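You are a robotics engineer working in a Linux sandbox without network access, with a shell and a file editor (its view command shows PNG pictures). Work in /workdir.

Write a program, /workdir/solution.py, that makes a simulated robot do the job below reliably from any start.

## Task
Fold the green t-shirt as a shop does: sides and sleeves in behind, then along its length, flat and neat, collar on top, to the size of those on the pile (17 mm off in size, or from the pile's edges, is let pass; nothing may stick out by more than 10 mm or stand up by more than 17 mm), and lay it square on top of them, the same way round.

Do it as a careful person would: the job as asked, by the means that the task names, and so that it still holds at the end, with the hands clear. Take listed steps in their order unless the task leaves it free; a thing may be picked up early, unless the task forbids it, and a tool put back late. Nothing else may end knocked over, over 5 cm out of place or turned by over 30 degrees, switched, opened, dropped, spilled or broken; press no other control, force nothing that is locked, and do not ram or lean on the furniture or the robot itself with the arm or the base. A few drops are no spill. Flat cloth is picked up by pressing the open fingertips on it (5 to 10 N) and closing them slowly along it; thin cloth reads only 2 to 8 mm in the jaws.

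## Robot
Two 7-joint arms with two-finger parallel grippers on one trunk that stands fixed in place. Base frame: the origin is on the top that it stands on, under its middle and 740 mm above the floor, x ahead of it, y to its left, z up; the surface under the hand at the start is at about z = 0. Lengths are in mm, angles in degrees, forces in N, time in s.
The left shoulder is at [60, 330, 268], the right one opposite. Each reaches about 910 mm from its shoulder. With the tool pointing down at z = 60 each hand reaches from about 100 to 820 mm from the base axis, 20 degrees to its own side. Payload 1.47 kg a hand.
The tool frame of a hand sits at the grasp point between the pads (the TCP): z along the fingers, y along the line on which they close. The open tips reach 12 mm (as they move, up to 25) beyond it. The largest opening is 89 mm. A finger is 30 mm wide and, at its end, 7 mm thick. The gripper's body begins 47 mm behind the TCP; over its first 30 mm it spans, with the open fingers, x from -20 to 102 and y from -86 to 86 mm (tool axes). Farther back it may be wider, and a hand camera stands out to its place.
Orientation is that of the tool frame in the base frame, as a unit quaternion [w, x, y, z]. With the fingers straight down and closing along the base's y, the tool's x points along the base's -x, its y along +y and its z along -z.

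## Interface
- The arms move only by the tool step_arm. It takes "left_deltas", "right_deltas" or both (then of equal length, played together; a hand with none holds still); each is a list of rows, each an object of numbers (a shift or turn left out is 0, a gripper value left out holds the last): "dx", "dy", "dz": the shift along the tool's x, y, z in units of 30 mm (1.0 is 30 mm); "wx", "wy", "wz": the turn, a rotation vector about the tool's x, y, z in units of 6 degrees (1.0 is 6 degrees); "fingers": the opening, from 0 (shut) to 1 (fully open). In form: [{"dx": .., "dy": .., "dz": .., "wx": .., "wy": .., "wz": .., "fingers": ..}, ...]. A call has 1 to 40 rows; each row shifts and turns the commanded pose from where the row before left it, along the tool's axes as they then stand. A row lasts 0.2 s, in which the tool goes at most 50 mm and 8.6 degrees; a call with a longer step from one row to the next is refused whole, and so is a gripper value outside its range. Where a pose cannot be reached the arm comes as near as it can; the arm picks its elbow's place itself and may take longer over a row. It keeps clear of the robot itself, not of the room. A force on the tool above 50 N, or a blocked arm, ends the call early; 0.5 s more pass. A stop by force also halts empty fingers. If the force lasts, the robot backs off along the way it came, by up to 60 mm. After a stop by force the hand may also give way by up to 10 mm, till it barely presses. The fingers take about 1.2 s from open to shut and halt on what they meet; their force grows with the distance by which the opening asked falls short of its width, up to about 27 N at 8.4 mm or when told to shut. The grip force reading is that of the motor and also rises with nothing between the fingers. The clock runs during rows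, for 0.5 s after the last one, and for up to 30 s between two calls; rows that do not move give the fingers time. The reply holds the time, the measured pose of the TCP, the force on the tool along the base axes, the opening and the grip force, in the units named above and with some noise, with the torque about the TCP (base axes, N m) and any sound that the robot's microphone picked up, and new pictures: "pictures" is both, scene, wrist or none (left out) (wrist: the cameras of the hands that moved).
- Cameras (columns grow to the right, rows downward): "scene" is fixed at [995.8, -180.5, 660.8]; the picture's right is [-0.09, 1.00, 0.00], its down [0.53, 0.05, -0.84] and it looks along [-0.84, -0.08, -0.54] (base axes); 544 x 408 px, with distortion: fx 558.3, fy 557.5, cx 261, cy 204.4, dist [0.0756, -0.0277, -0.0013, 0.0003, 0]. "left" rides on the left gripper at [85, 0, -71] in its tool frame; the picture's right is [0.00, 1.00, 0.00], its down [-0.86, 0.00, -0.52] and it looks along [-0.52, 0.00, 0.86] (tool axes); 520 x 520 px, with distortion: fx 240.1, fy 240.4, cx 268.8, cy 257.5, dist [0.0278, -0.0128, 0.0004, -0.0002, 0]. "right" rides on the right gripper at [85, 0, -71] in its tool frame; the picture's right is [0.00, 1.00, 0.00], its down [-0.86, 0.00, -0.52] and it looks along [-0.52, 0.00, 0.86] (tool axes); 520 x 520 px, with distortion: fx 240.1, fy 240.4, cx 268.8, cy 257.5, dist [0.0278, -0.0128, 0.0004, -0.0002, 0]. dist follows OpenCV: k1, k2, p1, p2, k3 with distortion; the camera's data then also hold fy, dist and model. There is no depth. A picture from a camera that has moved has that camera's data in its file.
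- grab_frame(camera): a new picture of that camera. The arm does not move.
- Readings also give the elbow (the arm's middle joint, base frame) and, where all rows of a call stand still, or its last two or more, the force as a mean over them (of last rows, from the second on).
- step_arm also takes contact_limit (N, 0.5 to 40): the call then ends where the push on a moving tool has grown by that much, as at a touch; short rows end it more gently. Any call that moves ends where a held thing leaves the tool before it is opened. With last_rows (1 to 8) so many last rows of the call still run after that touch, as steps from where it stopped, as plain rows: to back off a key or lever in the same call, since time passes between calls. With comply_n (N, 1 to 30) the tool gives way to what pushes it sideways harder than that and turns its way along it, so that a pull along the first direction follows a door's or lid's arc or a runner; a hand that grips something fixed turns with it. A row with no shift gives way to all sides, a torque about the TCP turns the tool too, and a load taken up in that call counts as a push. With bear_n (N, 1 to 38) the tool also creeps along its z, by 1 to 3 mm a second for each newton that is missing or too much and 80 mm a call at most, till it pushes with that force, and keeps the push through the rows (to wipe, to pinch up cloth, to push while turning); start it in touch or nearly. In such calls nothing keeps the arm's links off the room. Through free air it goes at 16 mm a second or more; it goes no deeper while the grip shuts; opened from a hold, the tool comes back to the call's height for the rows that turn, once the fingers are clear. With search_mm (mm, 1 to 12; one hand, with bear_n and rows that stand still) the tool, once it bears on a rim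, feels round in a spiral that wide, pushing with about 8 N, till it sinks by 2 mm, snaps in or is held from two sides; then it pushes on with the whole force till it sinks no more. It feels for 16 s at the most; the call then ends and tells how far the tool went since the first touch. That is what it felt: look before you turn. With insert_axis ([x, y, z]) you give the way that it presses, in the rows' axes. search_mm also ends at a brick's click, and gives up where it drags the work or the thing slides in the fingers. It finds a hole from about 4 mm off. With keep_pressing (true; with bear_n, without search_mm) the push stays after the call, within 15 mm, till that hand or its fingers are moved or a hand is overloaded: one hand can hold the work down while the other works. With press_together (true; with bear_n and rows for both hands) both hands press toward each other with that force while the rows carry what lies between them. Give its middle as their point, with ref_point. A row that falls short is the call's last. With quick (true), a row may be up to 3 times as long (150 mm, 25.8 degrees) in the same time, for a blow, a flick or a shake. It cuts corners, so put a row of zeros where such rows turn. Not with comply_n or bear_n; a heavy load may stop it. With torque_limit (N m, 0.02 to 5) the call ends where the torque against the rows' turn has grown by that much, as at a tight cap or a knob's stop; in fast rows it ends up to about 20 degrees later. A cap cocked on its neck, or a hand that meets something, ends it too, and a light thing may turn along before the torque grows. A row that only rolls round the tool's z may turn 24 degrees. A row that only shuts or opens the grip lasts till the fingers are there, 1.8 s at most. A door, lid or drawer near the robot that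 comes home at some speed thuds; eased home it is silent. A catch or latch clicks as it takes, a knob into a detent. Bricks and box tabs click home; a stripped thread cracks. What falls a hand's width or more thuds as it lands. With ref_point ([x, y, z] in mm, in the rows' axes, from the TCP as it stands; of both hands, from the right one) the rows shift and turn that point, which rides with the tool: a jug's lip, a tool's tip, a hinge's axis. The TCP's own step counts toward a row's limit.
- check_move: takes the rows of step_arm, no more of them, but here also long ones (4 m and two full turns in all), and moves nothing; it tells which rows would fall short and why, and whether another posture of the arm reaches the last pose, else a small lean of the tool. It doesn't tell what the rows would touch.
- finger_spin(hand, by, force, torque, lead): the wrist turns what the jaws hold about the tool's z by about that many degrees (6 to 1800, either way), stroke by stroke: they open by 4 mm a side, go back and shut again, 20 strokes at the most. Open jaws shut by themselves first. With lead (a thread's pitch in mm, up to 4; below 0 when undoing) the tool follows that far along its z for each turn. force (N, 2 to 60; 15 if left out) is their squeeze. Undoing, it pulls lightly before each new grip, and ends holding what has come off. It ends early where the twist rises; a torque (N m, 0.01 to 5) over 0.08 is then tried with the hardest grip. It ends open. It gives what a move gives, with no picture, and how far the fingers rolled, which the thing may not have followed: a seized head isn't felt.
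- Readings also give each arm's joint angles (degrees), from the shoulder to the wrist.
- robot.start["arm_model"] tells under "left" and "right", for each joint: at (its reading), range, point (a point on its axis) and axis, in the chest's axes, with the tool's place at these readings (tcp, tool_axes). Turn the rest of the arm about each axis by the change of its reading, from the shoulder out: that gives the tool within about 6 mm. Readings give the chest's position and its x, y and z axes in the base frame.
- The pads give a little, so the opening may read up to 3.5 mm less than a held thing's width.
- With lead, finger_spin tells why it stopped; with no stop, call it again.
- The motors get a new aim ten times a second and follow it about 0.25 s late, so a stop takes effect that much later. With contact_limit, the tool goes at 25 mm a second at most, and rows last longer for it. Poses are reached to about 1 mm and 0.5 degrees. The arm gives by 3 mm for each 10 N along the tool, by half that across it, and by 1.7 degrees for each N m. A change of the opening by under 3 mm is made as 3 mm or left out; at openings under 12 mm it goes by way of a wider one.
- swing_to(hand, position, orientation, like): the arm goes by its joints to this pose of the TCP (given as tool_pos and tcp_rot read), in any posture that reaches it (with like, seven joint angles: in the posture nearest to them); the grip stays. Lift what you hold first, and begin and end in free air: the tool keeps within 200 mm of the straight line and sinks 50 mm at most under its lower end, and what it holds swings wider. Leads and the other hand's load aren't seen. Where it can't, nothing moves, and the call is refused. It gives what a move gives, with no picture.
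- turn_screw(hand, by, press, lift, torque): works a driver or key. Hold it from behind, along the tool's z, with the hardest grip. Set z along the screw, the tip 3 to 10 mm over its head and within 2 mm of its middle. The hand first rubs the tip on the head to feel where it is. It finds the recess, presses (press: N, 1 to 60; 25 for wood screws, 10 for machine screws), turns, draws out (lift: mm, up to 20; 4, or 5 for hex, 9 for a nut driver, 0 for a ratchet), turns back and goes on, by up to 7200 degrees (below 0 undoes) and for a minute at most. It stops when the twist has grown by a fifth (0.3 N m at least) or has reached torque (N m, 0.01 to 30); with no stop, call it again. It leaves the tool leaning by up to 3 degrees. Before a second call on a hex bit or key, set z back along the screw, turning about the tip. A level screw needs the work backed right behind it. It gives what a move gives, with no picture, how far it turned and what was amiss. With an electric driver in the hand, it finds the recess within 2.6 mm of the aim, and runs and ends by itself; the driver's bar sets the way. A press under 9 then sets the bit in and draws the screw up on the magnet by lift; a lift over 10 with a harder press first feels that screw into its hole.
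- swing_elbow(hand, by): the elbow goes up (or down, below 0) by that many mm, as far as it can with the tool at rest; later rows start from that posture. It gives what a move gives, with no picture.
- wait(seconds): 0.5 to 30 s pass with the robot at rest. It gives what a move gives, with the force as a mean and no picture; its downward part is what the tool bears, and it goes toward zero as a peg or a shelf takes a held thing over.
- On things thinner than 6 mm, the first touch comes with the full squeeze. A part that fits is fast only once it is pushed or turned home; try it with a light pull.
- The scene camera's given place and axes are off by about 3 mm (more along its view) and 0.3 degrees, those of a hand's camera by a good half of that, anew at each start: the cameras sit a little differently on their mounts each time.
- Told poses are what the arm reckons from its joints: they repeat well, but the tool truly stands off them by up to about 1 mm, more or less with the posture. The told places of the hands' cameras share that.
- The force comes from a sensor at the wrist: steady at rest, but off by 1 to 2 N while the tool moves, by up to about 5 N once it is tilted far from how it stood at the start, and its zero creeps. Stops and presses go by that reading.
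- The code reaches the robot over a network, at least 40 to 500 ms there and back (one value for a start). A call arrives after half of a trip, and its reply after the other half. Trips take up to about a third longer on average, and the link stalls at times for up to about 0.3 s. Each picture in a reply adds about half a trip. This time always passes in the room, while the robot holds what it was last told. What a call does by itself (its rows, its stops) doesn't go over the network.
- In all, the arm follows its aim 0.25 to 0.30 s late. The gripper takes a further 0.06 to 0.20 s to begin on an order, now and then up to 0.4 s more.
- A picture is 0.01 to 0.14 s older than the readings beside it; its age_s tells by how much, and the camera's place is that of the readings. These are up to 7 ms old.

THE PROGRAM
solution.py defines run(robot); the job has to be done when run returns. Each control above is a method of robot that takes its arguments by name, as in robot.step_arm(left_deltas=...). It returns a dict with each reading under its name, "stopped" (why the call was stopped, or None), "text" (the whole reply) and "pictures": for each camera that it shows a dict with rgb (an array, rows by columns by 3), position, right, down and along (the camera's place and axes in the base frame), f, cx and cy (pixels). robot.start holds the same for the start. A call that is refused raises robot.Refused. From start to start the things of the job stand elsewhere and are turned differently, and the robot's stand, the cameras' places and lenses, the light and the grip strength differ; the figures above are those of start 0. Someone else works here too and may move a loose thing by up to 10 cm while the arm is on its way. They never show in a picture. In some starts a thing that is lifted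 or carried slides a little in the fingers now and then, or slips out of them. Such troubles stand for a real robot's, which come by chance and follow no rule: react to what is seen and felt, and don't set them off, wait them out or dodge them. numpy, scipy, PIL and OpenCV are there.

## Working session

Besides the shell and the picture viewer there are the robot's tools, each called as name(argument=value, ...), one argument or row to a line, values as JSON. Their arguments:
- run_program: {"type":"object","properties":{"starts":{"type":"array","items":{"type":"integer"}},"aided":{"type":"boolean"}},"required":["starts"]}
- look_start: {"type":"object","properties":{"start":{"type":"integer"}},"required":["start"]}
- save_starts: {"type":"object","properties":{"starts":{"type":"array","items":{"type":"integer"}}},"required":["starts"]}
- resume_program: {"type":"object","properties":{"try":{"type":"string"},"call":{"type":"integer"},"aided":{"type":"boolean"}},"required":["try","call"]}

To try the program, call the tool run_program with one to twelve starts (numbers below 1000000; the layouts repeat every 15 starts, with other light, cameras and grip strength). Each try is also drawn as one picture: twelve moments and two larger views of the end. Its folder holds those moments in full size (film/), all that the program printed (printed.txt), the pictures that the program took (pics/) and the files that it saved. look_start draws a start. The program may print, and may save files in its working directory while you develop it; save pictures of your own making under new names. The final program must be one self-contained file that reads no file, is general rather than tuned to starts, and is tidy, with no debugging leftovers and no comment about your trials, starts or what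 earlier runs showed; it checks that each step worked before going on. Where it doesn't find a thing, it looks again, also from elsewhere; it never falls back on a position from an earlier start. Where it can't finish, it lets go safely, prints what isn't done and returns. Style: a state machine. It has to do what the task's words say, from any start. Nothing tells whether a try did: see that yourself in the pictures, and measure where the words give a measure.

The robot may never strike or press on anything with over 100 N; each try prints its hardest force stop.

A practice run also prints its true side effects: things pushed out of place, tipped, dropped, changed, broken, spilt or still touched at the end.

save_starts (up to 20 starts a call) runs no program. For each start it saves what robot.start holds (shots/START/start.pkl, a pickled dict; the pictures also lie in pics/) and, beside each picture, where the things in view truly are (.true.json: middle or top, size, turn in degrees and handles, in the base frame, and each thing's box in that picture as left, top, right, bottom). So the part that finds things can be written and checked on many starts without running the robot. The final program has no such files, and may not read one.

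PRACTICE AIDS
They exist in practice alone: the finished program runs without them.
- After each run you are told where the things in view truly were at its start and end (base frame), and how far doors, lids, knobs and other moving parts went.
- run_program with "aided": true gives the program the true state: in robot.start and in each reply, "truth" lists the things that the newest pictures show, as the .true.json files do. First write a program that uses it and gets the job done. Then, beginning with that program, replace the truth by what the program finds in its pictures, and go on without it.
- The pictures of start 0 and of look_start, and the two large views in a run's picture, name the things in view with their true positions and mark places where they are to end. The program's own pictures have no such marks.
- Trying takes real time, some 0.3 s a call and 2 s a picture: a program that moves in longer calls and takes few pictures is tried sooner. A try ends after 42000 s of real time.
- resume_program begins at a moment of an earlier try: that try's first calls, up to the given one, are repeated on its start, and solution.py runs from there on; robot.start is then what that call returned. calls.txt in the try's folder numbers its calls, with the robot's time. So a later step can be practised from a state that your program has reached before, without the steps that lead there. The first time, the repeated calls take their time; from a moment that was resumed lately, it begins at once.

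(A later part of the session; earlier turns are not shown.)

View /workdir/runs/055_start270/film.png

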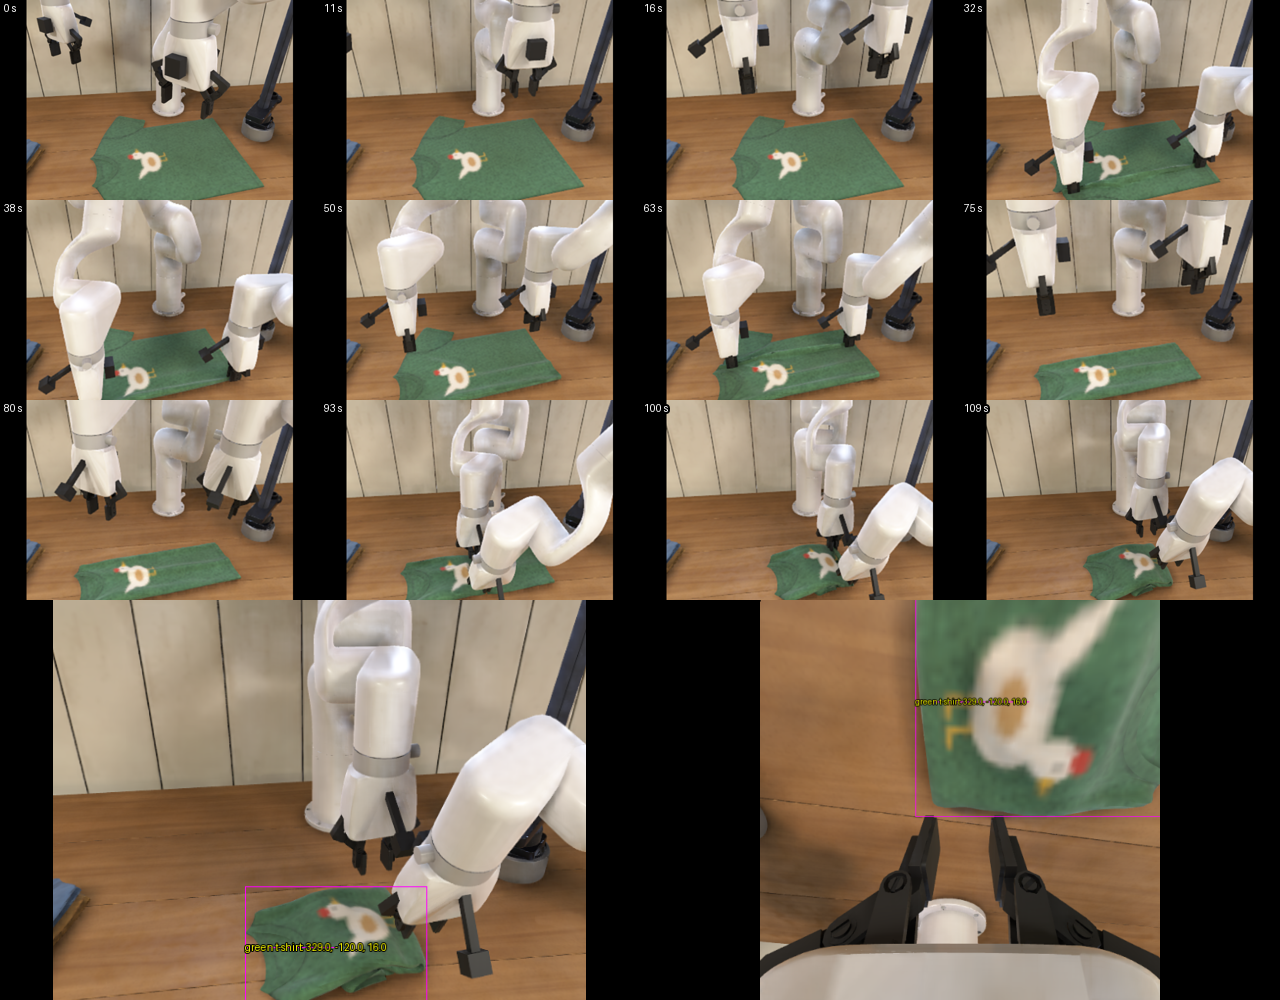

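View /workdir/runs/055_start274/film.png

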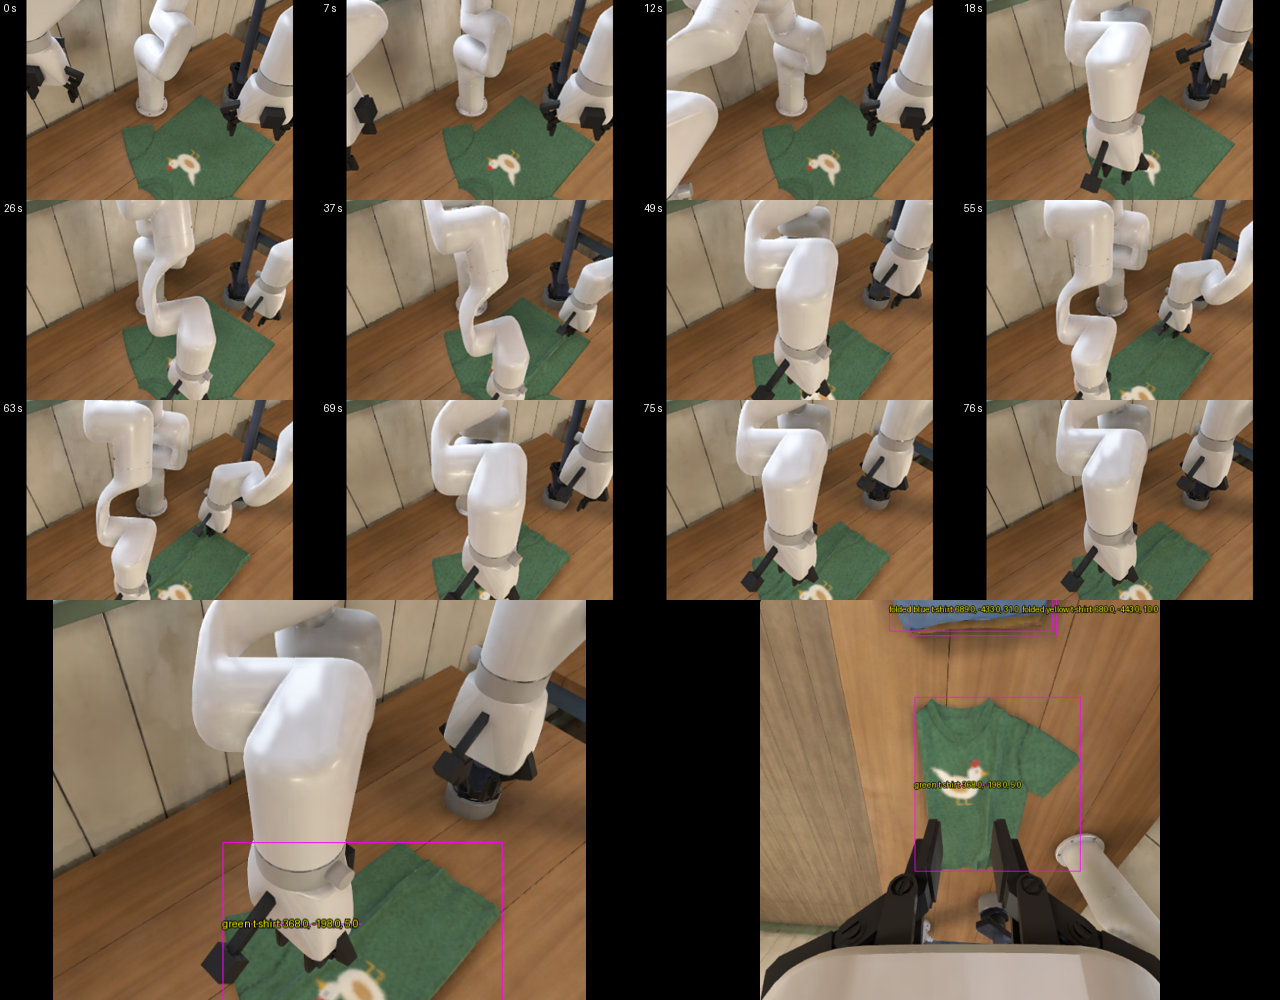

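```bash
cd /workdir && cat src/a_geometry.py src/c_arms.py
```

```text
"""Fold the green t-shirt as a shop does and lay it square on the pile.

The shirt stays face up. Each side is pinched on its fold line, lifted till it hangs and laid down
so that it trails in behind; the lower half goes under in the same way. The folded shirt is slid in
line with the pile, drawn onto it by its fold and patted flat.

Lengths are in mm, angles in degrees. A point on the table is a complex number, x + iy.
"""
import contextlib
import re
from collections import Counter
from typing import NamedTuple

import cv2
import numpy as np
from scipy import ndimage, optimize, spatial
from scipy.spatial.transform import Rotation

# ---------------------------------------------------------------- geometry


def heading(angle):
    return np.exp(1j * np.radians(angle))


def bearing(vector):
    return np.degrees(np.angle(vector))


def wrap(angle):
    return (angle + 180) % 360 - 180


def excess(value):
    return np.maximum(value, 0)


class Place(NamedTuple):
    """A frame on the table. On a shirt, its real axis points to the collar."""
    origin: complex
    angle: float

    def __call__(self, local):
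        return self.origin + local * heading(self.angle)

    def local(self, point):
        return (point - self.origin) / heading(self.angle)

    def moved(self, shift, turn=0.0):
        return Place(self(shift), self.angle + turn)


def box(length, width):
    return np.array([-length + 1j * width, length + 1j * width, length - 1j * width, -length - 1j * width]) / 2


def shirt_outline(left, neck, right):
    return np.concatenate([left, [neck], np.conj(right[::-1])])


def rim(outline, spacing):
    """Evenly spaced points along a clockwise outline, and the outward direction at each."""
    points, normals = [], []
    for a, b in zip(outline, np.roll(outline, -1)):
        count = max(1, round(abs(b - a) / spacing))
        points.append(a + (b - a) * (np.arange(count) + 0.5) / count)
        normals.append(np.full(count, 1j * (b - a) / abs(b - a)))
    return np.concatenate(points), np.concatenate(normals)


# The open shirt has its origin in the middle of the hem, a folded one in its centre.
LENGTH, SPAN, NECK = 447, 520, 434
OPEN_SIDE = np.array([166j, 262 + 166j, 250 + 207j, 339 + 260j, 378 + 200j, 416 + 132j, LENGTH + 58j])
TUCKED_SIDE = np.array([80j, 424 + 87j, LENGTH + 58j])
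OPEN = shirt_outline(OPEN_SIDE, NECK, OPEN_SIDE)
ONE_SIDE_IN = {1: shirt_outline(TUCKED_SIDE, NECK, OPEN_SIDE), -1: shirt_outline(OPEN_SIDE, NECK, TUCKED_SIDE)}
STRIP = shirt_outline(TUCKED_SIDE, NECK, TUCKED_SIDE)
PACKET_SIDE = np.array([-113 + 86j, 92 + 91j, 113 + 56j])
NECK_IN_PACKET = 101
PACKET = shirt_outline(PACKET_SIDE, NECK_IN_PACKET, PACKET_SIDE)
COLLAR_END = np.array([70 + 91j, 95 + 88j, 99 + 66j, 113 + 54j, 100 + 40j, 97, 100 - 40j, 113 - 54j, 99 - 66j, 95 - 88j, 70 - 91j])
PACKET_THICKNESS = 21
PACKET_EDGE = 13    # height of a folded shirt's outline above what it lies on
PILE_SIDE = np.array([-108 + 81j, 87 + 90j, 108 + 50j])
PILE = shirt_outline(PILE_SIDE, 98, PILE_SIDE)
PILE_LENGTH, PILE_WIDTH, PILE_TOP = 229, 189, 2 * PACKET_THICKNESS
FOOTPRINT = box(PILE_LENGTH, PILE_WIDTH)

# ---------------------------------------------------------------- moving

HANDS = ("left", "right")
OTHER = {"left": "right", "right": "left"}
BASE = {"left": 60 + 330j, "right": 60 - 330j}
MAST = 0j
SHOULDER_HEIGHT = 268
TIP = 24.5              # from the TCP to the ends of the nearly shut fingers
WRIST = 271.5           # from the fingertips back to the wrist ...
WRIST_OFFSET = 76       # ... which lies this far off the tool's axis
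UPPER_ARM, FOREARM = 298, 350
FULL_OPENING = 89
EMPTY = 1.5             # shut fingers that read less hold nothing


class Stuck(Exception):
    """The job can't go on."""


class Dropped(Exception):
    """The cloth has left the fingers."""


def pose(point, z, yaw, lean=0j):
    """A hand's pose: its fingertips, the way that its camera stands out, and the fingers' lean."""
    return np.array([point.real, point.imag, z, yaw, lean.real, lean.imag])


def spot(poses):
    return poses[..., 0] + 1j * poses[..., 1]


def raised(poses, by):
    return poses + np.array([0, 0, by, 0, 0, 0])


def tilt(lean):
    return Rotation.from_rotvec([lean.imag, -lean.real, 0], degrees=True).as_matrix()


def tool_frame(p):
    x = heading(p[3])
    axes = tilt(complex(*p[4:])) @ np.array([[x.real, x.imag, 0], [x.imag, -x.real, 0], [0, 0, -1]])
    return p[:3] - TIP * axes[:, 2], axes


def finger_direction(poses):
    """Its level part and its upward part."""
    lean = np.radians(poses[..., 4]) + 1j * np.radians(poses[..., 5])
    return lean * np.sinc(abs(lean) / np.pi), -np.cos(abs(lean))


def wrist_spot(poses):
    return spot(poses) - WRIST * finger_direction(poses)[0]


def forearm(hand, poses):
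    """Points from the raised elbow to the wrist: their spots, and their heights."""
    out = wrist_spot(poses) - BASE[hand]
    wrist = abs(out) + 1j * (poses[..., 2] - WRIST * finger_direction(poses)[1] - SHOULDER_HEIGHT)
    reach = wrist - WRIST_OFFSET
    spread = np.arccos(np.clip((UPPER_ARM ** 2 + abs(reach) ** 2 - FOREARM ** 2) / (2 * UPPER_ARM * abs(reach)), -1, 1))
    points = np.append(np.linspace(UPPER_ARM * np.exp(1j * (np.angle(reach) + spread)), reach, 7), [wrist], axis=0)
    return BASE[hand] + heading(bearing(out)) * points.real, SHOULDER_HEIGHT + points.imag


def clearance(ways):
    """The distance between the middles of the two forearms."""
    (left, left_z), (right, right_z) = (forearm(hand, ways[hand]) for hand in HANDS)
    return np.hypot(abs(left[:, None] - right), left_z[:, None] - right_z).min()


def twist(hand, poses):
    """About how far the last joint is turned."""
    return poses[..., 3] - bearing(wrist_spot(poses) - BASE[hand])


def strain(hand, poses):
    """How far poses lie outside easy reach, or too near the mast or the other arm's base."""
    level, up = finger_direction(poses)
    tip, wrist = spot(poses), wrist_spot(poses)
    out, height = wrist - BASE[hand], poses[..., 2] - WRIST * up - SHOULDER_HEIGHT
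    along = (out * level.conj()).real + height * up
    span = np.hypot(along, np.sqrt(abs(out) ** 2 + height ** 2 - along ** 2) - WRIST_OFFSET)
    total = excess(span - 620) + excess(175 - span) + excess(195 - abs(out))
    for post, distance in ((BASE[OTHER[hand]], 210), (MAST, 165)):
        total = total + excess(distance - np.minimum(abs(tip - post), abs(wrist - post)))
    return total


def eased(hand, p, direction=None):
    """The pose, leant in this direction (else along the arm) no more than its reach calls for."""
    direction = heading(bearing(spot(p) - BASE[hand])) if direction is None else direction
    leans = np.arange(-26, 27)
    options = p + np.outer(leans, [0, 0, 0, 0, direction.real, direction.imag])
    return options[np.argmin(strain(hand, options) + abs(leans))]


def untwisted(hand, way, step=180):
    """The way with its yaws turned by the multiple of step that suits the last joint best."""
    way = np.array(way)
    turn = twist(hand, way)
    way[..., 3] -= step * round((turn.max() + turn.min()) / 2 / step)
    return way


def elbow_may_stray(hand, path):
    return abs(wrist_spot(path) - BASE[hand]).min() < 215 or np.ptp(path[:, 3]) > 70


def resampled(ways, step, turn):
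    """The hands' ways cut, in time with each other, into rows of at most this shift and turn."""
    cost = 1e-6
    for way in ways.values():
        shift = np.linalg.norm(np.diff([tool_frame(p)[0] for p in way], axis=0), axis=1)
        cost = np.maximum(cost, np.maximum(shift / step, np.linalg.norm(np.diff(way[:, 3:], axis=0), axis=1) / turn))
    marks = np.concatenate([[0], np.cumsum(cost)])
    rows = np.linspace(0, marks[-1], int(np.ceil(marks[-1])) + 1)[1:]
    return {hand: np.column_stack([np.interp(rows, marks, column) for column in way.T]) for hand, way in ways.items()}


class Arms:
    """Moves the hands by poses, and keeps the newest readings."""

    def __init__(self, robot):
        self.robot = robot
        self.readings = dict(robot.start)

    def call(self, control, **arguments):
        reply = getattr(self.robot, control)(**arguments)
        self.readings.update(reply)
        return reply

    def tool(self, hand):
        w, x, y, z = self.readings[hand + "_tcp_rot"]
        return np.array(self.readings[hand + "_tool_pos"], float), Rotation.from_quat([x, y, z, w]).as_matrix()

    def pose(self, hand):
        position, axes = self.tool(hand)
        x, y, z = axes[:, 2]
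        lean = heading(bearing(complex(x, y))) * np.degrees(np.arccos(min(-z, 1)))
        tip = position + TIP * axes[:, 2]
        p = pose(complex(*tip[:2]), tip[2], bearing(complex(*(tilt(lean).T @ axes[:, 0])[:2])), lean)
        last_joint = self.readings[hand + "_joint angles"][6] * (1 if hand == "left" else -1)
        p[3] += 360 * round((last_joint - twist(hand, p)) / 360)
        return p

    def elbow_astray(self, hand):
        arm = Place(BASE[hand], bearing(wrist_spot(self.pose(hand)) - BASE[hand]))
        return abs(arm.local(complex(*self.readings[hand + "_elbow"][:2])).imag) > 55

    def holds(self, hand):
        return self.readings[hand + "_finger_gap"] > EMPTY

    def rows(self, hand, path, opening):
        position, axes = self.tool(hand)
        for p in path:
            next_position, next_axes = tool_frame(p)
            shift = axes.T @ (next_position - position) / 30
            turn = Rotation.from_matrix(axes.T @ next_axes).as_rotvec(degrees=True) / 6
            row = dict(zip(("dx", "dy", "dz", "wx", "wy", "wz"), map(float, (*shift, *turn))))
            yield row if opening is None else {**row, "fingers": opening / FULL_OPENING}
            position, axes = next_position, next_axes

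    def go(self, ways, step=40, turn=8, opening=None, carrying=False, **options):
        """Take each hand along its way. A call that ends early is taken up where it ended."""
        paths = resampled({hand: np.vstack([self.pose(hand), way]) for hand, way in ways.items()}, step, turn)
        total, done, hitches = len(next(iter(paths.values()))), 0, 0
        batch = 6 if any(elbow_may_stray(hand, path) for hand, path in paths.items()) else 40
        while done < total:
            self.lift_elbows(filter(self.elbow_astray, ways))
            end = min(done + batch, total)
            rows = {hand + "_deltas": list(self.rows(hand, path[done:end], opening)) for hand, path in paths.items()}
            reply = self.call("step_arm", **rows, **options)
            if carrying and not all(map(self.holds, ways)):
                raise Dropped
            errors = np.array([self.pose(hand) - path[end - 1] for hand, path in paths.items()])
            if not reply["stopped"] and abs(spot(errors)).max() < 12 and abs(errors[:, 3:]).max() < 6:
                done = end
                continue
            hitches += 1
            if hitches > 3 or (reply["stopped"] and "left the tool" not in reply["stopped"]):
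                raise Stuck(reply["stopped"] or "a hand can't get to where it is needed")
            if not reply["stopped"]:
                self.lift_elbows(ways)
            row = re.search(r"row (\d+)", reply["stopped"] or reply["text"])
            done = min(done + int(row[1]), end) - 1 if row else end - 1

    def travel(self, targets, opening=None):
        """Go through free air, round each arm's own base and at the greater of the two heights."""
        ways = {}
        for hand, target in targets.items():
            start = self.pose(hand)
            share = np.linspace(0, 1, 9)
            way = start + np.outer(share, target - start)
            first, last = spot(start) - BASE[hand], spot(target) - BASE[hand]
            arc = BASE[hand] + first * (last / first) ** share
            way[:, 0], way[:, 1] = arc.real, arc.imag
            way[:, 2] = start[2] + (target[2] - start[2]) * (np.sqrt(share) if target[2] > start[2] else share ** 2)
            ways[hand] = np.array([eased(hand, p) for p in way[1:-1]] + [target])
        self.go(ways, step=45, opening=opening)
        self.lift_elbows(targets)

    def lift_elbows(self, hands):
        for hand in hands:
            self.call("swing_elbow", hand=hand, by=100)

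    def rise(self, hands, by, **options):
        self.go({hand: raised(self.pose(hand), by) for hand in hands}, **options)

    def fingers(self, hands, openings, **options):
        rows = [{"fingers": float(opening / FULL_OPENING)} for opening in openings]
        self.call("step_arm", **{hand + "_deltas": rows for hand in hands}, **options)

    def press(self, poses, opening, force):
        """Come down on cloth whose top is about at these poses, and bear on it."""
        self.go({hand: [raised(p, 35), p] for hand, p in poses.items()}, step=30, opening=opening)
        self.fingers(poses, [opening] * 6, bear_n=force)

    def pinch(self, poses, opening):
        """Gather the cloth between the fingers. Tells the thickness of the thinnest hold."""
        self.press(poses, opening, PINCH_FORCE)
        self.fingers(poses, [*np.arange(opening - 9, 9, -9), 0, 0], bear_n=PINCH_FORCE)
        return min(self.readings[hand + "_finger_gap"] for hand in poses)

    def pictures(self, hands):
        return [self.call("grab_frame", camera=hand)["pictures"][hand] for hand in hands]
```

```bash
cd /workdir && cat src/d_plan.py src/b_vision.py
```

```text
# ---------------------------------------------------------------- planning


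class Tuck(NamedTuple):
    pinches: tuple      # on the fold line, at the hem and at the shoulder
    swings: tuple       # the size of the swing at each of them
    shares: tuple       # how far the shirt is moved toward its goal at each point of the swing


PINCH_FORCE = 7
BOTH_PLIES = 2.8                        # a thinner pinch has only the front of the shirt
ALL_PLIES = 5                           # a thinner one misses the tucked sides
TUCK_OPENING = 34
TUCK_TAUT = 3                           # each hand pulls outward by this much
# Distance in from the fold line, height.
TUCK_SWING = np.array([(3, 32), (68, 108), (135, 158), (195, 190), (174, 162), (140, 124), (85, 86), (35, 46), (-3, 8)])
FIRST_TUCK = Tuck((25 + 80j, 395 + 82j), (1, 1), (0, 0.35, 0.7, 1, 1, 1, 1, 1, 1))
# The smaller swing leaves the hem narrower, so that it will hide under the shoulders.
SECOND_TUCK = Tuck((25 + 78j, 395 + 84j), (0.9, 1), (0, 0, 0, 0, 0.25, 0.55, 0.85, 1, 1))
SECOND_SHIFT = 14                       # dragged all the way back, the first side would roll up
HALVE_OPENING = 44
HALVE_PINCH = 214 + 61j
HALVE_TAUT = 1.06
HALVE_LEANS = ((22, 0), (19, 16))       # of the far and the near hand, to keep the two wrists apart
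# Distance toward the collar, height. So low, the shoulders stay on the table and keep their folds.
HALVE_WAY = ((0, 36), (50, 120), (130, 136), (-15, 136), (-105, 41), (-125, 12))
SLIDE_LAG = 8                           # the shirt trails the fingers that slide it
STAGE_DISTANCE = 268                    # from the pile's centre, on its collar side
LAY_OPENING = 42
DEEP_OPENING = 62                       # for a fold whose inner plies lie far in
LAY_HEIGHT = 160
SIGHT_HEIGHT = 140                      # at which the trailing collar end lies flat and in view
STEER_GAIN = 0.8


def strip_after(shirt, first_side):
    return shirt.moved(1j * first_side * SECOND_SHIFT)


def packet_after(strip):
    return strip.moved(HALVE_PINCH.real + HALVE_WAY[-1][0] + 95)


def stage_for(pile):
    return pile.moved(STAGE_DISTANCE)


class Room:
    """The part of the table that is known to be free, from the things that lie and stand on it."""

    def __init__(self, shirt, pile):
        self.pile = pile
        self.posts = np.array([*BASE.values(), MAST])
        known = np.concatenate([shirt(box(LENGTH, SPAN) + LENGTH / 2), pile(FOOTPRINT), stage_for(pile)(FOOTPRINT), self.posts])
        self.bounds = spatial.ConvexHull(np.column_stack([known.real, known.imag])).equations

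    def beyond(self, points):
        points = np.asarray(points)[..., None]
        return (points.real * self.bounds[:, 0] + points.imag * self.bounds[:, 1] + self.bounds[:, 2]).max(-1)

    def cloth_cost(self, points):
        """How much cloth at these points would brush something or leave the known table."""
        local = self.pile.local(points)
        along, across = abs(local.real) - PILE_LENGTH / 2, abs(local.imag) - PILE_WIDTH / 2
        to_pile = np.hypot(excess(along), excess(across)) + np.minimum(np.maximum(along, across), 0)
        to_post = abs(points[..., None] - self.posts).min(-1) - 55
        return excess(20 - np.minimum(to_pile, to_post)).max(-1) + 0.4 * excess(self.beyond(points)).max(-1)

    def hand_cost(self, ways):
        """How awkward the ways are, and how far they take a wrist toward a possible wall."""
        total = excess(150 - clearance(ways)) if len(ways) == 2 else 0
        for hand, way in ways.items():
            turn = abs(twist(hand, way))
            total += np.max(strain(hand, way) + 0.6 * excess(self.beyond(wrist_spot(way))) + 2 * excess(turn - 150) + 0.02 * turn)
        return total

    def arm_cost(self, ways):
        """The same, with the cameras and the elbows counted too."""
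        total = self.hand_cost(ways)
        for hand, way in ways.items():
            camera = spot(way) - 100 * finger_direction(way)[0] + 115 * heading(way[..., 3])
            elbow = forearm(hand, way)[0][0]
            folded = 290 - abs(wrist_spot(way) - BASE[hand])
            total += np.max(0.6 * excess(self.beyond(camera)) + 1.5 * excess(self.beyond(elbow) - 80) + 0.3 * excess(folded))
        return total


def hem_and_collar_hands(shirt):
    return HANDS[::-1] if heading(shirt.angle).imag > 0 else HANDS


def far_side(shirt):
    """The side of the shirt, 1 or -1, that is farther from the arms' bases."""
    return max((1, -1), key=lambda side: min(abs(shirt(t + 100j * side) - base)
                                             for t in (0, LENGTH / 2, LENGTH) for base in BASE.values()))


def tuck_ways(shirt, goal, side, tuck):
    """From the pinch on, how the hands tuck this side under and leave the shirt at the goal."""
    ways = {}
    for hand, pinch, swing, taut in zip(hem_and_collar_hands(shirt), tuck.pinches, tuck.swings, (-TUCK_TAUT, TUCK_TAUT)):
        way = [pose(shirt(pinch.real + 1j * side * pinch.imag), 0, shirt.angle)]
        for share, (inward, z) in zip(tuck.shares, swing * TUCK_SWING):
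            local = pinch.real + taut + 1j * side * (pinch.imag - inward)
            way.append((1 - share) * pose(shirt(local), z, shirt.angle) + share * pose(goal(local), z, goal.angle))
        ways[hand] = untwisted(hand, way)
    return ways


def halve_ways(strip, room):
    """From the pinch on, how the hands roll the lower half in under the upper one."""
    def way(hand, side, lean, facing):
        steps = [(0, 0, 1)] + [(t, z, HALVE_TAUT) for t, z in HALVE_WAY]
        return untwisted(hand, [pose(strip(HALVE_PINCH.real + t + 1j * side * taut * HALVE_PINCH.imag), z, strip.angle + side * facing,
                                     -1j * side * lean * heading(strip.angle)) for t, z, taut in steps], 360)

    far = far_side(strip)
    return min(({hand: way(hand, far, leans[0], facings[0]), OTHER[hand]: way(OTHER[hand], -far, leans[1], facings[1])}
                for hand in HANDS for leans in HALVE_LEANS for facings in ((90, 90), (90, -90), (-90, 90))), key=room.arm_cost)


def work_place(shirt, side, room):
    """Where the first tuck should leave the shirt, for all the folds to be in reach."""
    outline = rim(ONE_SIDE_IN[side], 20)[0]

    def place(v):
        return shirt.moved(v[0] + 1j * side * v[1] + LENGTH / 2 * (1 - heading(v[2] / 4)), v[2] / 4)

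    def cost(v):
        goal = place(v)
        strip = strip_after(goal, side)
        folds = (room.hand_cost(tuck_ways(shirt, goal, side, FIRST_TUCK)) + room.hand_cost(tuck_ways(goal, strip, -side, SECOND_TUCK))
                 + room.arm_cost(halve_ways(strip, room)))
        shift = 0.002 * (v[0] ** 2 + v[2] ** 2) + 0.0003 * (v[1] - 30) ** 2
        return folds + 3 * room.cloth_cost(goal(outline)) + shift

    first = np.array([0, 80, 0])
    simplex = np.vstack([first, first + np.diag([40, 60, 30])])
    return place(optimize.minimize(cost, first, method="Nelder-Mead", options=dict(initial_simplex=simplex, xatol=1, fatol=0.1)).x)


def slide_places(packet, goal, room):
    """Places through which the folded shirt slides to the goal without brushing anything."""
    outline = rim(PACKET, 15)[0]
    shift = goal.origin - packet.origin
    knots = np.linspace(0, 1, 5)
    straight = np.array([packet.origin.real, packet.origin.imag, packet.angle]) \
        + np.outer(knots, [shift.real, shift.imag, wrap(goal.angle - packet.angle)])

    def path(v):
        return straight + np.pad(v.reshape(-1, 3), ((1, 1), (0, 0))) * [1, 1, 0.4]

    def cost(v):
        x, y, angle = (np.interp(np.linspace(0, 1, 33), knots, column)[:, None] for column in path(v).T)
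        return np.mean(room.cloth_cost(Place(x + 1j * y, angle)(outline)) ** 2) + 0.001 * np.sum(v ** 2)

    places = [Place(x + 1j * y, angle) for x, y, angle in path(optimize.minimize(cost, np.zeros(9), method="Powell", tol=0.01).x)]
    return places + [Place(goal.origin + SLIDE_LAG * heading(bearing(goal.origin - places[-2].origin)), places[-1].angle)]


def lay_way(hand, packet, length, pile, opening=LAY_OPENING, steer=0.0):
    """From the pinch to the release, how one hand draws the folded shirt onto the pile.

    To steer, the hand swerves sideways while the collar end is still being dragged.
    """
    grip = (opening - length) / 2
    end = opening - PILE_LENGTH / 2 - 15 - 0.2j * steer
    pile = Place(pile.origin, packet.angle + wrap(pile.angle - packet.angle))
    steps = [(packet, grip, 0), (packet, grip + 10, 41), (packet, grip + 30, LAY_HEIGHT),
             (pile, end.real + 205, SIGHT_HEIGHT - opening / 2), (pile, end.real + 115 + 1j * steer, LAY_HEIGHT),
             (pile, end + 20 + 0.4j * steer, PILE_TOP + 34), (pile, end, PILE_TOP + 14), (pile, end - 12, PILE_TOP + 14)]
    return untwisted(hand, [eased(hand, pose(place(t), z, place.angle + 90)) for place, t, z in steps])


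def carrier(packet, pile, room):
    """The hand that is better placed to slide the folded shirt to the pile and lay it there."""
    return min(HANDS, key=lambda hand: room.hand_cost({hand: np.vstack([
        untwisted(hand, pose(packet.origin, 10, packet.angle)), lay_way(hand, stage_for(pile), PILE_LENGTH, pile)])}))


def look_pose(hand, point, z, room=None):
    """A pose from which the hand's camera looks straight down on this point."""
    outward = bearing(point - BASE[hand])
    options = [pose(point + (25 + back) * heading(yaw) + aside, z + 255, yaw, 22 * heading(yaw))
               for yaw in outward + np.arange(-120, 121, 30) for back in (0, -50)
               for aside in np.array([0, 50]) * heading(outward)]

    def cost(p):
        return (room.arm_cost({hand: p}) if room else strain(hand, p)) + 0.1 * abs(spot(p) - point - 25 * heading(p[3]))

    return min(options, key=cost)


def rest_pose(hand):
    outward = 20 if hand == "left" else -20
    return pose(BASE[hand] + 310 * heading(outward), 300, outward)


# ---------------------------------------------------------------- seeing

CELL = 2.0
GRID = np.arange(-240, 960, CELL)[:, None] + 1j * np.arange(-960, 960, CELL)


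def project(picture, points, z):
    """The columns and rows at which points on the level z show, and how finely they are resolved there."""
    rays = np.stack([points.real, points.imag, np.full(points.shape, z)], -1) - picture["position"]
    depth = np.maximum(rays @ picture["along"], 1e-6)
    x, y = rays @ picture["right"] / depth, rays @ picture["down"] / depth
    k1, k2, p1, p2, k3 = picture.get("dist", np.zeros(5))
    r2 = np.minimum(x * x + y * y, 3)
    radial = 1 + k1 * r2 + k2 * r2 ** 2 + k3 * r2 ** 3
    column = picture["cx"] + picture["f"] * (x * radial + 2 * p1 * x * y + p2 * (r2 + 2 * x * x))
    row = picture["cy"] + picture.get("fy", picture["f"]) * (y * radial + p1 * (r2 + 2 * y * y) + 2 * p2 * x * y)
    rows, columns = picture["rgb"].shape[:2]
    seen = (r2 < 3) & (column > 1) & (column < columns - 2) & (row > 1) & (row < rows - 2)
    pixels = [np.where(seen, index, 0).astype("f") for index in (column, row)]
    return pixels, seen * (rays[..., 2] ** 2 / (rays ** 2).sum(-1) ** 1.5) ** 2


def blur(image, sigma):
    return cv2.GaussianBlur(image, (0, 0), sigma)


def look_down(picture, z):
    """The picture as seen from above on the level z, and how finely it resolves each cell."""
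    pixels, fineness = project(picture, GRID, z)
    return cv2.remap(blur(picture["rgb"].astype("f"), 0.8), *pixels, cv2.INTER_LINEAR), fineness


def colours(top, seen):
    """Masks of green cloth, blue cloth and bare wood. The wood sets the white balance."""
    red, green, blue = np.moveaxis(np.log(top + 4), -1, 0)
    wooden = seen & (red - blue > 0.55)
    warmth, light = (np.median((red - blue)[wooden]), np.median(green[wooden])) if wooden.sum() > 200 else (0.85, 4.4)
    cold = warmth - (red - blue)
    is_green = seen & (2 * green - red - blue > 0.36) & (cold > 0.4)
    is_blue = seen & ~is_green & (cold > 0.93) & (green > light - 0.9)
    return is_green, is_blue, seen & (cold < 0.35)


class View:
    """Maps of the green and the blue cloth: 1 where it is, -1 where it isn't, 0 where unknown."""

    def __init__(self, pictures, z):
        green = blue = weight = 0
        for picture in pictures:
            top, fineness = look_down(picture, z)
            is_green, is_blue, is_wood = colours(top, fineness > 0)
            green = green + fineness * (1.0 * is_green - is_wood - is_blue)
            blue = blue + fineness * (1.0 * is_blue - is_wood)
            weight = weight + fineness * (is_green | is_blue | is_wood)
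        self.green, self.blue = ((field / (weight + 1e-12)).astype("f") for field in (green, blue))


def sample(field, points):
    cell = (points - GRID[0, 0]) / CELL
    return ndimage.map_coordinates(field, [cell.real, cell.imag], order=1)


def search(field, outline, angles):
    """The place, to within a few cells, where the outline covers most of the cloth."""
    shrink = 4
    coarse = cv2.resize(field, None, fx=1 / shrink, fy=1 / shrink, interpolation=cv2.INTER_AREA)
    half = int(abs(outline).max() / CELL / shrink) + 1
    found = []
    for angle in angles:
        corners = outline * heading(angle) / CELL / shrink + half * (1 + 1j)
        stencil = np.zeros((2 * half + 1, 2 * half + 1), "f")
        cv2.fillPoly(stencil, [np.int32(np.round(np.column_stack([corners.imag, corners.real])))], 1)
        score = cv2.filter2D(coarse, -1, stencil, borderType=cv2.BORDER_CONSTANT)
        i, j = np.unravel_index(score.argmax(), score.shape)
        found.append((score[i, j], Place(GRID[shrink * i + 2, shrink * j + 2], angle)))
    return max(found, key=lambda entry: entry[0])[1]


def refine(field, outline, place, stiffness=0.0):
    """Fit the outline to the cloth's edges. Stiffness holds it back where few of them are seen."""
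    field = blur(field, 1.2)
    points, normals = rim(outline, 5)
    middle = points.mean()
    probes = np.array([[2], [5], [9], [15]]) * normals

    def shifted(v):
        return place.moved(v[0] + 1j * v[1] + middle * (1 - heading(v[2])), v[2])

    def misfit(v):
        trial = shifted(v)
        contrast = sample(field, trial(points - probes)) - sample(field, trial(points + probes))
        return stiffness * np.linalg.norm(v * [1, 1, 2]) - contrast.mean()

    simplex = np.vstack([np.zeros(3), np.diag([8, 8, 3])])
    return shifted(optimize.minimize(misfit, np.zeros(3), method="Nelder-Mead",
                                     options=dict(initial_simplex=simplex, xatol=0.05, fatol=1e-4)).x)


def agreement(field, outline, place, margin=12):
    """The shares of the outline that the map confirms and that it contradicts."""
    points, normals = rim(outline, 5)
    inner, outer = sample(field, place(points - margin * normals)), sample(field, place(points + margin * normals))
    return np.mean((inner > 0.5) & (outer < -0.5)), np.mean((inner < -0.5) | (outer > 0.5))


def locate(field, outline, angles, confirmed=0.6, contradicted=0.06):
    """Where cloth with this outline lies, or None."""
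    place = refine(field, outline, search(field, outline, angles))
    good, bad = agreement(field, outline, place)
    return place if good >= confirmed and bad <= contradicted else None


def locate_pile(view):
    """The top shirt of the pile. Its print lies on the half that is away from the collar."""
    rough = search(view.blue, PILE, range(0, 360, 8))
    half = np.arange(20, 80, 3)[:, None] + 1j * np.arange(-50, 51, 3)
    angle = max(rough.angle + np.arange(0, 360, 90), key=lambda angle: np.sum(
        sample(view.blue, Place(rough.origin, angle)(half)) - sample(view.blue, Place(rough.origin, angle)(-half))))
    return locate(view.blue, PILE, [angle], 0.4, 0.15)


def locate_collar(field, guess):
    """Where the folded shirt lies, going by its collar end alone, or None."""
    points, normals = rim(COLLAR_END, 5)
    free_edge = normals.real > -0.5
    points, probes = points[free_edge], np.array([[2], [5], [9]]) * normals[free_edge]
    shifts = np.arange(-45, 46, 1.5)[:, None] + 1j * np.arange(-60, 61, 1.5)
    found = []
    for turn in range(-16, 17, 2):
        trials = Place(guess(shifts + NECK_IN_PACKET * (1 - heading(turn)))[..., None, None], guess.angle + turn)
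        contrast = (sample(field, trials(points - probes)) - sample(field, trials(points + probes))).mean((2, 3))
        found.append((contrast.max(), Place(trials.origin.flat[contrast.argmax()], trials.angle)))
    contrast, place = max(found, key=lambda entry: entry[0])
    return place if contrast > 1.0 else None


def measure(field, place):
    """Centre, length and width of the folded shirt that lies about at this place."""
    local = np.arange(-200, 201)[:, None] + 1j * np.arange(-170, 171)
    labels, _ = ndimage.label(ndimage.binary_opening(sample(field, place(local)) > 0, iterations=2))
    if not labels.any():
        return place, 0, 0
    points = local[labels == np.bincount(labels[labels > 0]).argmax()]
    low, high = (complex(pick(points.real), pick(points.imag)) for pick in (np.min, np.max))
    return place.moved((low + high) / 2), (high - low).real, (high - low).imag


def overhangs(field, pile, side, stations):
    """How far the cloth reaches beyond this side of the pile, at these distances along it."""
    bands = stations[:, None, None] + np.arange(-15, 16, 5)[:, None] + 1j * side * np.arange(140)
    return np.where(sample(field, pile(bands)) > 0, abs(bands.imag), 0).max((1, 2)) - PILE_WIDTH / 2


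def texture(picture):
    """The grain of the plain green cloth at an even strength, and where that cloth is."""
    log = np.log(picture["rgb"].astype("f") + 4)
    grain = blur(log.mean(-1), 0.8) - blur(log.mean(-1), 2.2)
    plain = cv2.erode((blur(log, 1.5) @ [-1, 2, -1] > 0.3).astype("f"), np.ones((7, 7)))
    plain[0, 0] = 0
    return np.dstack([plain * grain / np.sqrt(blur(grain ** 2, 4) + 1e-5), plain])


def relief(pictures, points, levels):
    """The level at which the pictures agree best on the cloth's grain, for each point where that is clear."""
    textures = [texture(picture) for picture in pictures]
    scores = []
    for z in levels:
        views = np.array([cv2.remap(image, *project(picture, points, z)[0], cv2.INTER_LINEAR)
                          for picture, image in zip(pictures, textures)])
        pairs = blur(views.sum(0) ** 2 - (views ** 2).sum(0), 7)
        scores.append(pairs[..., 0] / (pairs[..., 1] + 2))
    scores = ndimage.gaussian_filter1d(np.array(scores), 1, axis=0)
    return ndimage.minimum_filter(np.where(scores.max(0) > 0.12, levels[scores.argmax(0)], 0), 7)
```

```bash
cd /workdir && tail -22 runs/055_start270/calls.txt | cut -c1-260; cat dev/build.py; cat dev/debug.py 2>/dev/null | head -170; ls dev
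```

```text
43 76.5 s swing_elbow
44 76.9 s grab_frame
45 77.1 s grab_frame
46 79.6 s step_arm
47 81.5 s step_arm
48 82.5 s swing_elbow
49 83.5 s swing_elbow
50 85.8 s step_arm
51 86.0 s grab_frame
52 86.2 s grab_frame
53 87.8 s step_arm
54 89.8 s step_arm
55 93.1 s step_arm
56 94.2 s step_arm
57 100.0 s step_arm
58 102.3 s step_arm
59 103.6 s step_arm
60 104.5 s step_arm
61 105.7 s swing_elbow
62 106.6 s step_arm
63 108.3 s step_arm
64 109.4 s step_arm
import sys,glob,pickle,os
# build.py [final | variants.py] [starts...]
s=''.join(open(f).read() for f in sorted(glob.glob('src/?_*.py')))
a=sys.argv[1:]
if a[:1]!=['final']:
    s+=open('dev/debug.py').read()
    if a and a[0].endswith('.py'): s+=open(a.pop(0)).read()
    s+='\n_KEYS = '+repr({tuple(pickle.load(open(f'shots/{n}/start.pkl','rb'))['left_tool_pos']):i for i,n in enumerate(a)})+'\n'
open('solution.py','w').write(s); compile(s,'solution.py','exec')


# ================= development only
import time as _time
_LOG = open("log.txt", "w"); _print = print; _D = dict(n=0, job=None, state="", t0=_time.time())
def print(*a):
    _print(*a, file=_LOG, flush=True)
    if str(a[0]).startswith("Not done"): _print(*a)
def _c(z): return f"({z.real:.0f},{z.imag:.0f})"
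def _p(p): return "None" if p is None else f"{_c(p.origin)}@{p.angle:.1f}"
_look_down = look_down
_Vinit = View.__init__
def _vi(self, pictures, z):
    pictures = list(pictures); _Vinit(self, pictures, z); _D["pics"], _D["z"] = pictures, z
View.__init__ = _vi
def _save(tag, place, outline, big):
    num = den = 0
    for pic in _D["pics"]:
        top, f = _look_down(pic, _D["z"]); g, b, w = colours(top, f > 0); f = f * (0.01 + (g | b | w))
        num = num + top * f[..., None]; den = den + f
    top = num / (den[..., None] + 1e-15)
    k, o = (2.0, 223) if big else (1.0, 0)
    L = o + k * (np.arange(160, -160, -1)[:, None] + 1j * np.arange(150, -150, -1))
    im = np.dstack([sample(top[..., c], place(L)) for c in (2, 1, 0)]).astype(np.uint8)
    cv2.polylines(im, [np.int32(np.column_stack([150 - outline.imag / k, 160 - (outline.real - o) / k]))], True, (0, 255, 255))
    cv2.imwrite(f"top_{tag}.png", im); _D["n"] += 1; cv2.imwrite(f"seq_{_D['n']:02}_{tag}.png", im)
def _truth(place, z=0):
    T = _D["job"].arms.readings.get("truth") or []
    s = ""
    for t in T:
        if "green" in t["name"]:
            f = lambda p: _c(place.local(complex(*p[:2])))
            s += f" own {''.join(f(p) for p in t['own_corners'])} neck {f(t['neck'])} top {t['top_z'] - z:.0f}"
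        elif "blue" in t["name"] and z:
            s += f" blue {_c(place.local(complex(*t['centre'][:2])))}@{wrap(t['yaw'] + 90 - place.angle):.0f}"
    return s
_locate = locate
def locate(field, outline, angles, *a):
    p = refine(field, outline, search(field, outline, angles)); g = agreement(field, outline, p); r = _locate(field, outline, angles, *a)
    name = next((k for k, v in dict(open=OPEN, strip=STRIP, pile=PILE, packet=PACKET).items() if v is outline), "half")
    if r or _D["state"] != "inspect" or name == "strip":
        extra = ""
        if name in ("half", "strip"):
            S = np.arange(-130, 131)
            for t in (12, 100, 200, 300, 400):
                m = S[(sample(field, p(t + 1j * S)) > 0)]
                if len(m): extra += f" {m.min()}/{m.max()}"
        print(f"  FIT {name} {'ok' if r else 'NO'} {_p(p)} {g[0]:.2f}/{g[1]:.2f}{extra}", _truth(p) if name in ("half", "strip") else "")
        if name != "packet": _save(name, p, outline, name != "pile")
    return r
_see = Job.see_packet
def _see_packet(self, z):
    on = z > 30
    view = _see(self, z); self.width = measure(view.green, self.shirt)[2]
    if True:
        ref = self.pile if on else self.shirt
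        tag = dict(stage="folded" if not _D.get("folded") else "staged", square="laid" if not _D.get("laid") else "drawn", trim="patted").get(_D["state"], "end"); _D[tag] = 1
        S = np.arange(-130, 131); prof = []
        for t in (-100, -50, 0, 40, 75):
            m = S[(sample(view.green, self.shirt(t + 1j * S)) > 0)]
            prof.append(int(np.ptp(m)) if len(m) else 0)
        tgt = self.pile if on else stage_for(self.pile)
        off = f"off {_c(tgt.local(self.shirt.origin))}@{wrap(self.shirt.angle - tgt.angle):.1f}" if tag != "folded" else ""
        print(f"  PACK {tag} {self.length:.0f}x{self.width:.0f} {prof} {off}", _truth(ref, 42 * on))
        _save(tag, ref, box(229, 189), False)
        if on: print('  OVER', tag, *[overhangs(view.green, self.pile, s, EDGE_STATIONS).round().astype(int) for s in (1, -1)])
    return view
Job.see_packet = _see_packet
_still = Job.still_there
def _still_there(self, hands, outline, z):
    place = self.shirt; r = _still(self, hands, outline, z)
    G = View(_D["pics"], z).green; now = refine(G, outline, place, 0.01); g = agreement(G, outline, now, 20)
    print(f"  {'still' if r else 'MOVED'} {g[0]:.2f}/{g[1]:.2f} {abs(now(outline) - place(outline)).max():.0f}"); return r
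Job.still_there = _still_there
_call = Arms.call
def _calld(self, control, **a):
    r = _call(self, control, **a)
    if r.get("stopped") and not re.search(r"row [123] .*left the tool", r["stopped"]): print("  STOP", control, r["stopped"][:150])
    for l in r["text"].split("\n"):
        if control != "swing_elbow" and ("out of reach" in l or "short by" in l): print("  SHORT", control, l[:220], [np.round(self.pose(h)).astype(int).tolist() for h in HANDS], [np.round(self.readings[h + "_joint angles"]).astype(int).tolist() for h in HANDS])
    for h in HANDS:
        q = self.readings[h + "_joint angles"]
        e = self.readings["right_elbow"]; _D["wall"] = min(_D.get("wall", (999,)), (round((e[0] + e[1] + 470) / 1.414), [round(v) for v in self.readings["right_joint angles"][:3]]))
    return r
Arms.call = _calld
_pinch = Arms.pinch
def _pinchd(self, poses, opening):
    r = _pinch(self, poses, opening)
    print("  pinch" if r > 2.8 else "  EMPTY", [(round(float(self.pose(h)[2]), 1), self.readings[h + "_finger_gap"], round(self.readings[h + "_joint angles"][6]), round(float(twist(h, self.pose(h))))) for h in poses]); return r
Arms.pinch = _pinchd
def _state(name):
    f = getattr(Job, name)
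    def g(self):
        _D["job"], _D["state"] = self, name
        if name in STOP_AT: return None
        print(f"[{self.arms.readings['clock']:.0f}|{_time.time() - _D['t0']:.0f}] {name}")
        try:
            return f(self)
        finally:
            w = _D.pop("wall", (999,))
            if w[0] < 130 and self.pile and self.pile.origin.imag < -100: print("  WALL", name, w)
    g.__name__ = name
    setattr(Job, name, g)
for _n in [n for n, f in vars(Job).items() if callable(f) and f.__code__.co_argcount == 1 and n not in ("look_along", "collar_drift", "highest_spot")]:
    _state(_n)
_drift = Job.collar_drift
def _driftd(self):
    r = _drift(self); T = [t for t in self.arms.readings.get("truth", []) if "green" in t["name"]]
    print(f"  DRIFT {r:.1f}", *[_c(self.pile.local(complex(*t["neck"][:2]))) for t in T]); _save("drift", self.pile.moved(230), box(2, 2), False); return r
Job.collar_drift = _driftd
_astray = Arms.elbow_astray
def _astrayd(self, hand):
    r = _astray(self, hand)
    if r: _D["astray"] = _D.get("astray", 0) + 1
    return r
Arms.elbow_astray = _astrayd
_relief = relief
def relief(pictures, points, levels):
    import pickle
    H = _relief(pictures, points, levels); j = _D["job"]; T = [t["top_z"] for t in j.arms.readings.get("truth", []) if "green" in t["name"]]
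    print("  HIGH", H.max() - 42, _c(j.shirt.local(points.flat[H.argmax()])), "true", T and T[0] - 42)
    pickle.dump((pictures, tuple(j.pile), T), open("scan_end.pkl", "wb"))
    if T and abs(H.max() - T[0]) > 7: pickle.dump((pictures, tuple(j.shirt), T), open(f"scan_odd{_D['n']}.pkl", "wb"))
    return H
_run = run
def run(robot):
    import zlib
    V = VARIANTS[_KEYS.get(tuple(robot.start["left_tool_pos"]), zlib.crc32(str(robot.start["left_tool_pos"]).encode())) % len(VARIANTS)]
    print(V); globals().update(V)
    try:
        _run(robot)
    except Exception:
        import traceback; print("CRASH", traceback.format_exc()); raise
STOP_AT = ()
SCAN = True
VARIANTS = [{}]


def _scan(self, tag, place=None, z=60):
    """pictures for an offline height map"""
    import pickle
    place = place or self.pile; hand = self.hand; pics = []
    p = look_pose(hand, place.origin, z - 50, self.room)
    self.arms.travel({hand: p}, FULL_OPENING)
    for d in (45 + 45j, 45 - 45j, -45 - 45j, -45 + 45j):
        q = p + pose((d + 20) * heading(p[3]), 0, 0)
        try: self.arms.go({hand: q})
        except Stuck: pass
        pics += self.arms.pictures([hand])
    T = [t["top_z"] for t in self.arms.readings.get("truth", []) if "green" in t["name"]]
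    print("  SCAN", tag, T)
    pickle.dump((pics, tuple(place), T), open(f"scan_{tag}.pkl", "wb"))


def _scan2(self, tag):
    import pickle
    pics = list(_D["pics"]); axis = heading(self.shirt.angle)
    self.arms.go({h: self.arms.pose(h) + pose(-70j * self.side * axis, 0, 0) for h in HANDS})
    pics += self.arms.pictures(HANDS)
    T = [t["top_z"] for t in self.arms.readings.get("truth", []) if "green" in t["name"]]
    print("  SCAN2", tag, T)
    pickle.dump((pics, tuple(self.shirt), T), open(f"scan2_{tag}.pkl", "wb"))
build.py
debug.py
dry.py
e1.py
e10.py
e2.py
e3.py
e4.py
e5.py
e6.py
e7.py
e8.py
e9.py
kin0.py
lib0.py
lib1.py
lib2.py
mk.py
mkdry.sh
res.py
truth.py
v0.py
v1.py
v10.py
v2.py
v3.py
v4.py
v5.py
v6.py
v7.py
v8.py
v9.py
vis0.py
```

```bash
cd /workdir && grep -H "WALL" runs/04[6-9]_*/log.txt runs/05*_*/log.txt | cut -c1-120; ls runs/055_start274 runs/055_start274/pics
```

```text
runs/046_start210/log.txt:  WALL inspect (126, [-6, -18, 17])
runs/046_start210/log.txt:  WALL halve (86, [-18, -33, -2])
runs/046_start210/log.txt:  WALL stage (81, [14, -25, 10])
runs/046_start213/log.txt:  WALL inspect (109, [-4, -23, 16])
runs/046_start213/log.txt:  WALL tuck_first_side (109, [-4, -22, 16])
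runs/046_start213/log.txt:  WALL halve (81, [-15, -33, -3])
runs/046_start213/log.txt:  WALL stage (102, [-21, -23, -15])
runs/046_start214/log.txt:  WALL inspect (107, [-5, -24, 18])
runs/046_start214/log.txt:  WALL halve (88, [-19, -33, -1])
runs/046_start214/log.txt:  WALL stage (81, [17, -25, 24])
runs/046_start222/log.txt:  WALL inspect (97, [7, -22, 9])
runs/046_start222/log.txt:  WALL tuck_first_side (97, [7, -22, 9])
runs/046_start222/log.txt:  WALL halve (63, [-8, -34, -9])
runs/046_start222/log.txt:  WALL stage (80, [-22, -34, -18])
runs/046_start222/log.txt:  WALL lay (80, [-22, -34, -18])
runs/046_start222/log.txt:  WALL stage (88, [-24, -32, -16])
runs/048_start229/log.txt:  WALL inspect (107, [-5, -24, 18])
runs/048_start229/log.txt:  WALL halve (91, [-19, -33, 0])
runs/048_start229/log.txt:  WALL stage (47, [44, -28, 1])
runs/049_start199/log.txt:  WALL inspect (120, [-15, -25, 26])
runs/049_start199/log.txt:  WALL tuck_first_side (91, [12, -22, 4])
runs/049_start229/log.txt:  WALL inspect (107, [-5, -24, 18])
runs/049_start244/log.txt:  WALL inspect (109, [-9, -25, 21])
runs/050_start243/log.txt:  WALL inspect (117, [-12, -24, 22])
runs/050_start244/log.txt:  WALL inspect (107, [-8, -25, 20])
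runs/050_start252/log.txt:  WALL inspect (117, [-11, -24, 23])
runs/050_start252/log.txt:  WALL tuck_first_side (117, [-11, -24, 23])
runs/052_start240/log.txt:  WALL halve (73, [-12, -33, -6])
runs/052_start240/log.txt:  WALL stage (66, [24, -27, 21])
runs/052_start243/log.txt:  WALL inspect (114, [-10, -24, 21])
runs/052_start243/log.txt:  WALL halve (100, [-23, -33, 2])
runs/052_start243/log.txt:  WALL stage (62, [37, -26, 10])
runs/052_start244/log.txt:  WALL inspect (111, [-9, -25, 21])
runs/052_start244/log.txt:  WALL halve (105, [-25, -33, 4])
runs/052_start244/log.txt:  WALL stage (77, [32, -23, 12])
runs/052_start252/log.txt:  WALL inspect (104, [0, -23, 14])
runs/052_start252/log.txt:  WALL tuck_first_side (103, [0, -23, 14])
runs/052_start252/log.txt:  WALL halve (78, [-14, -33, -4])
runs/052_start252/log.txt:  WALL stage (47, [-11, -37, -23])
runs/052_start252/log.txt:  WALL lay (69, [-18, -36, -17])
runs/055_start270/log.txt:  WALL halve (45, [26, -31, 26])
runs/055_start270/log.txt:  WALL let_go (40, [35, -30, 14])
runs/055_start273/log.txt:  WALL inspect (121, [-14, -24, 24])
runs/055_start273/log.txt:  WALL tuck_first_side (121, [-14, -24, 24])
runs/055_start273/log.txt:  WALL halve (115, [-29, -33, 7])
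runs/055_start273/log.txt:  WALL stage (93, [-16, -23, -20])
runs/055_start274/log.txt:  WALL inspect (108, [-5, -23, 18])
runs/055_start274:
calls.txt
film
film.png
log.txt
pics
printed.txt
seq_01_open.png
seq_02_pile.png
seq_03_pile.png
seq_04_open.png
seq_05_half.png
seq_06_strip.png
seq_07_strip.png
solution.py
top_half.png
top_open.png
top_pile.png
top_strip.png

runs/055_start274/pics:
000_left.json
000_left.png
000_right.json
000_right.png
000_scene.json
000_scene.png
011_right.json
011_right.png
018_left.json
018_left.png
019_right.json
019_right.png
022_left.json
022_left.png
023_right.json
023_right.png
037_left.json
037_left.png
038_right.json
038_right.png
040_left.json
040_left.png
041_right.json
041_right.png
053_left.json
053_left.png
054_right.json
054_right.png
059_left.json
059_left.png
060_right.json
060_right.png
```

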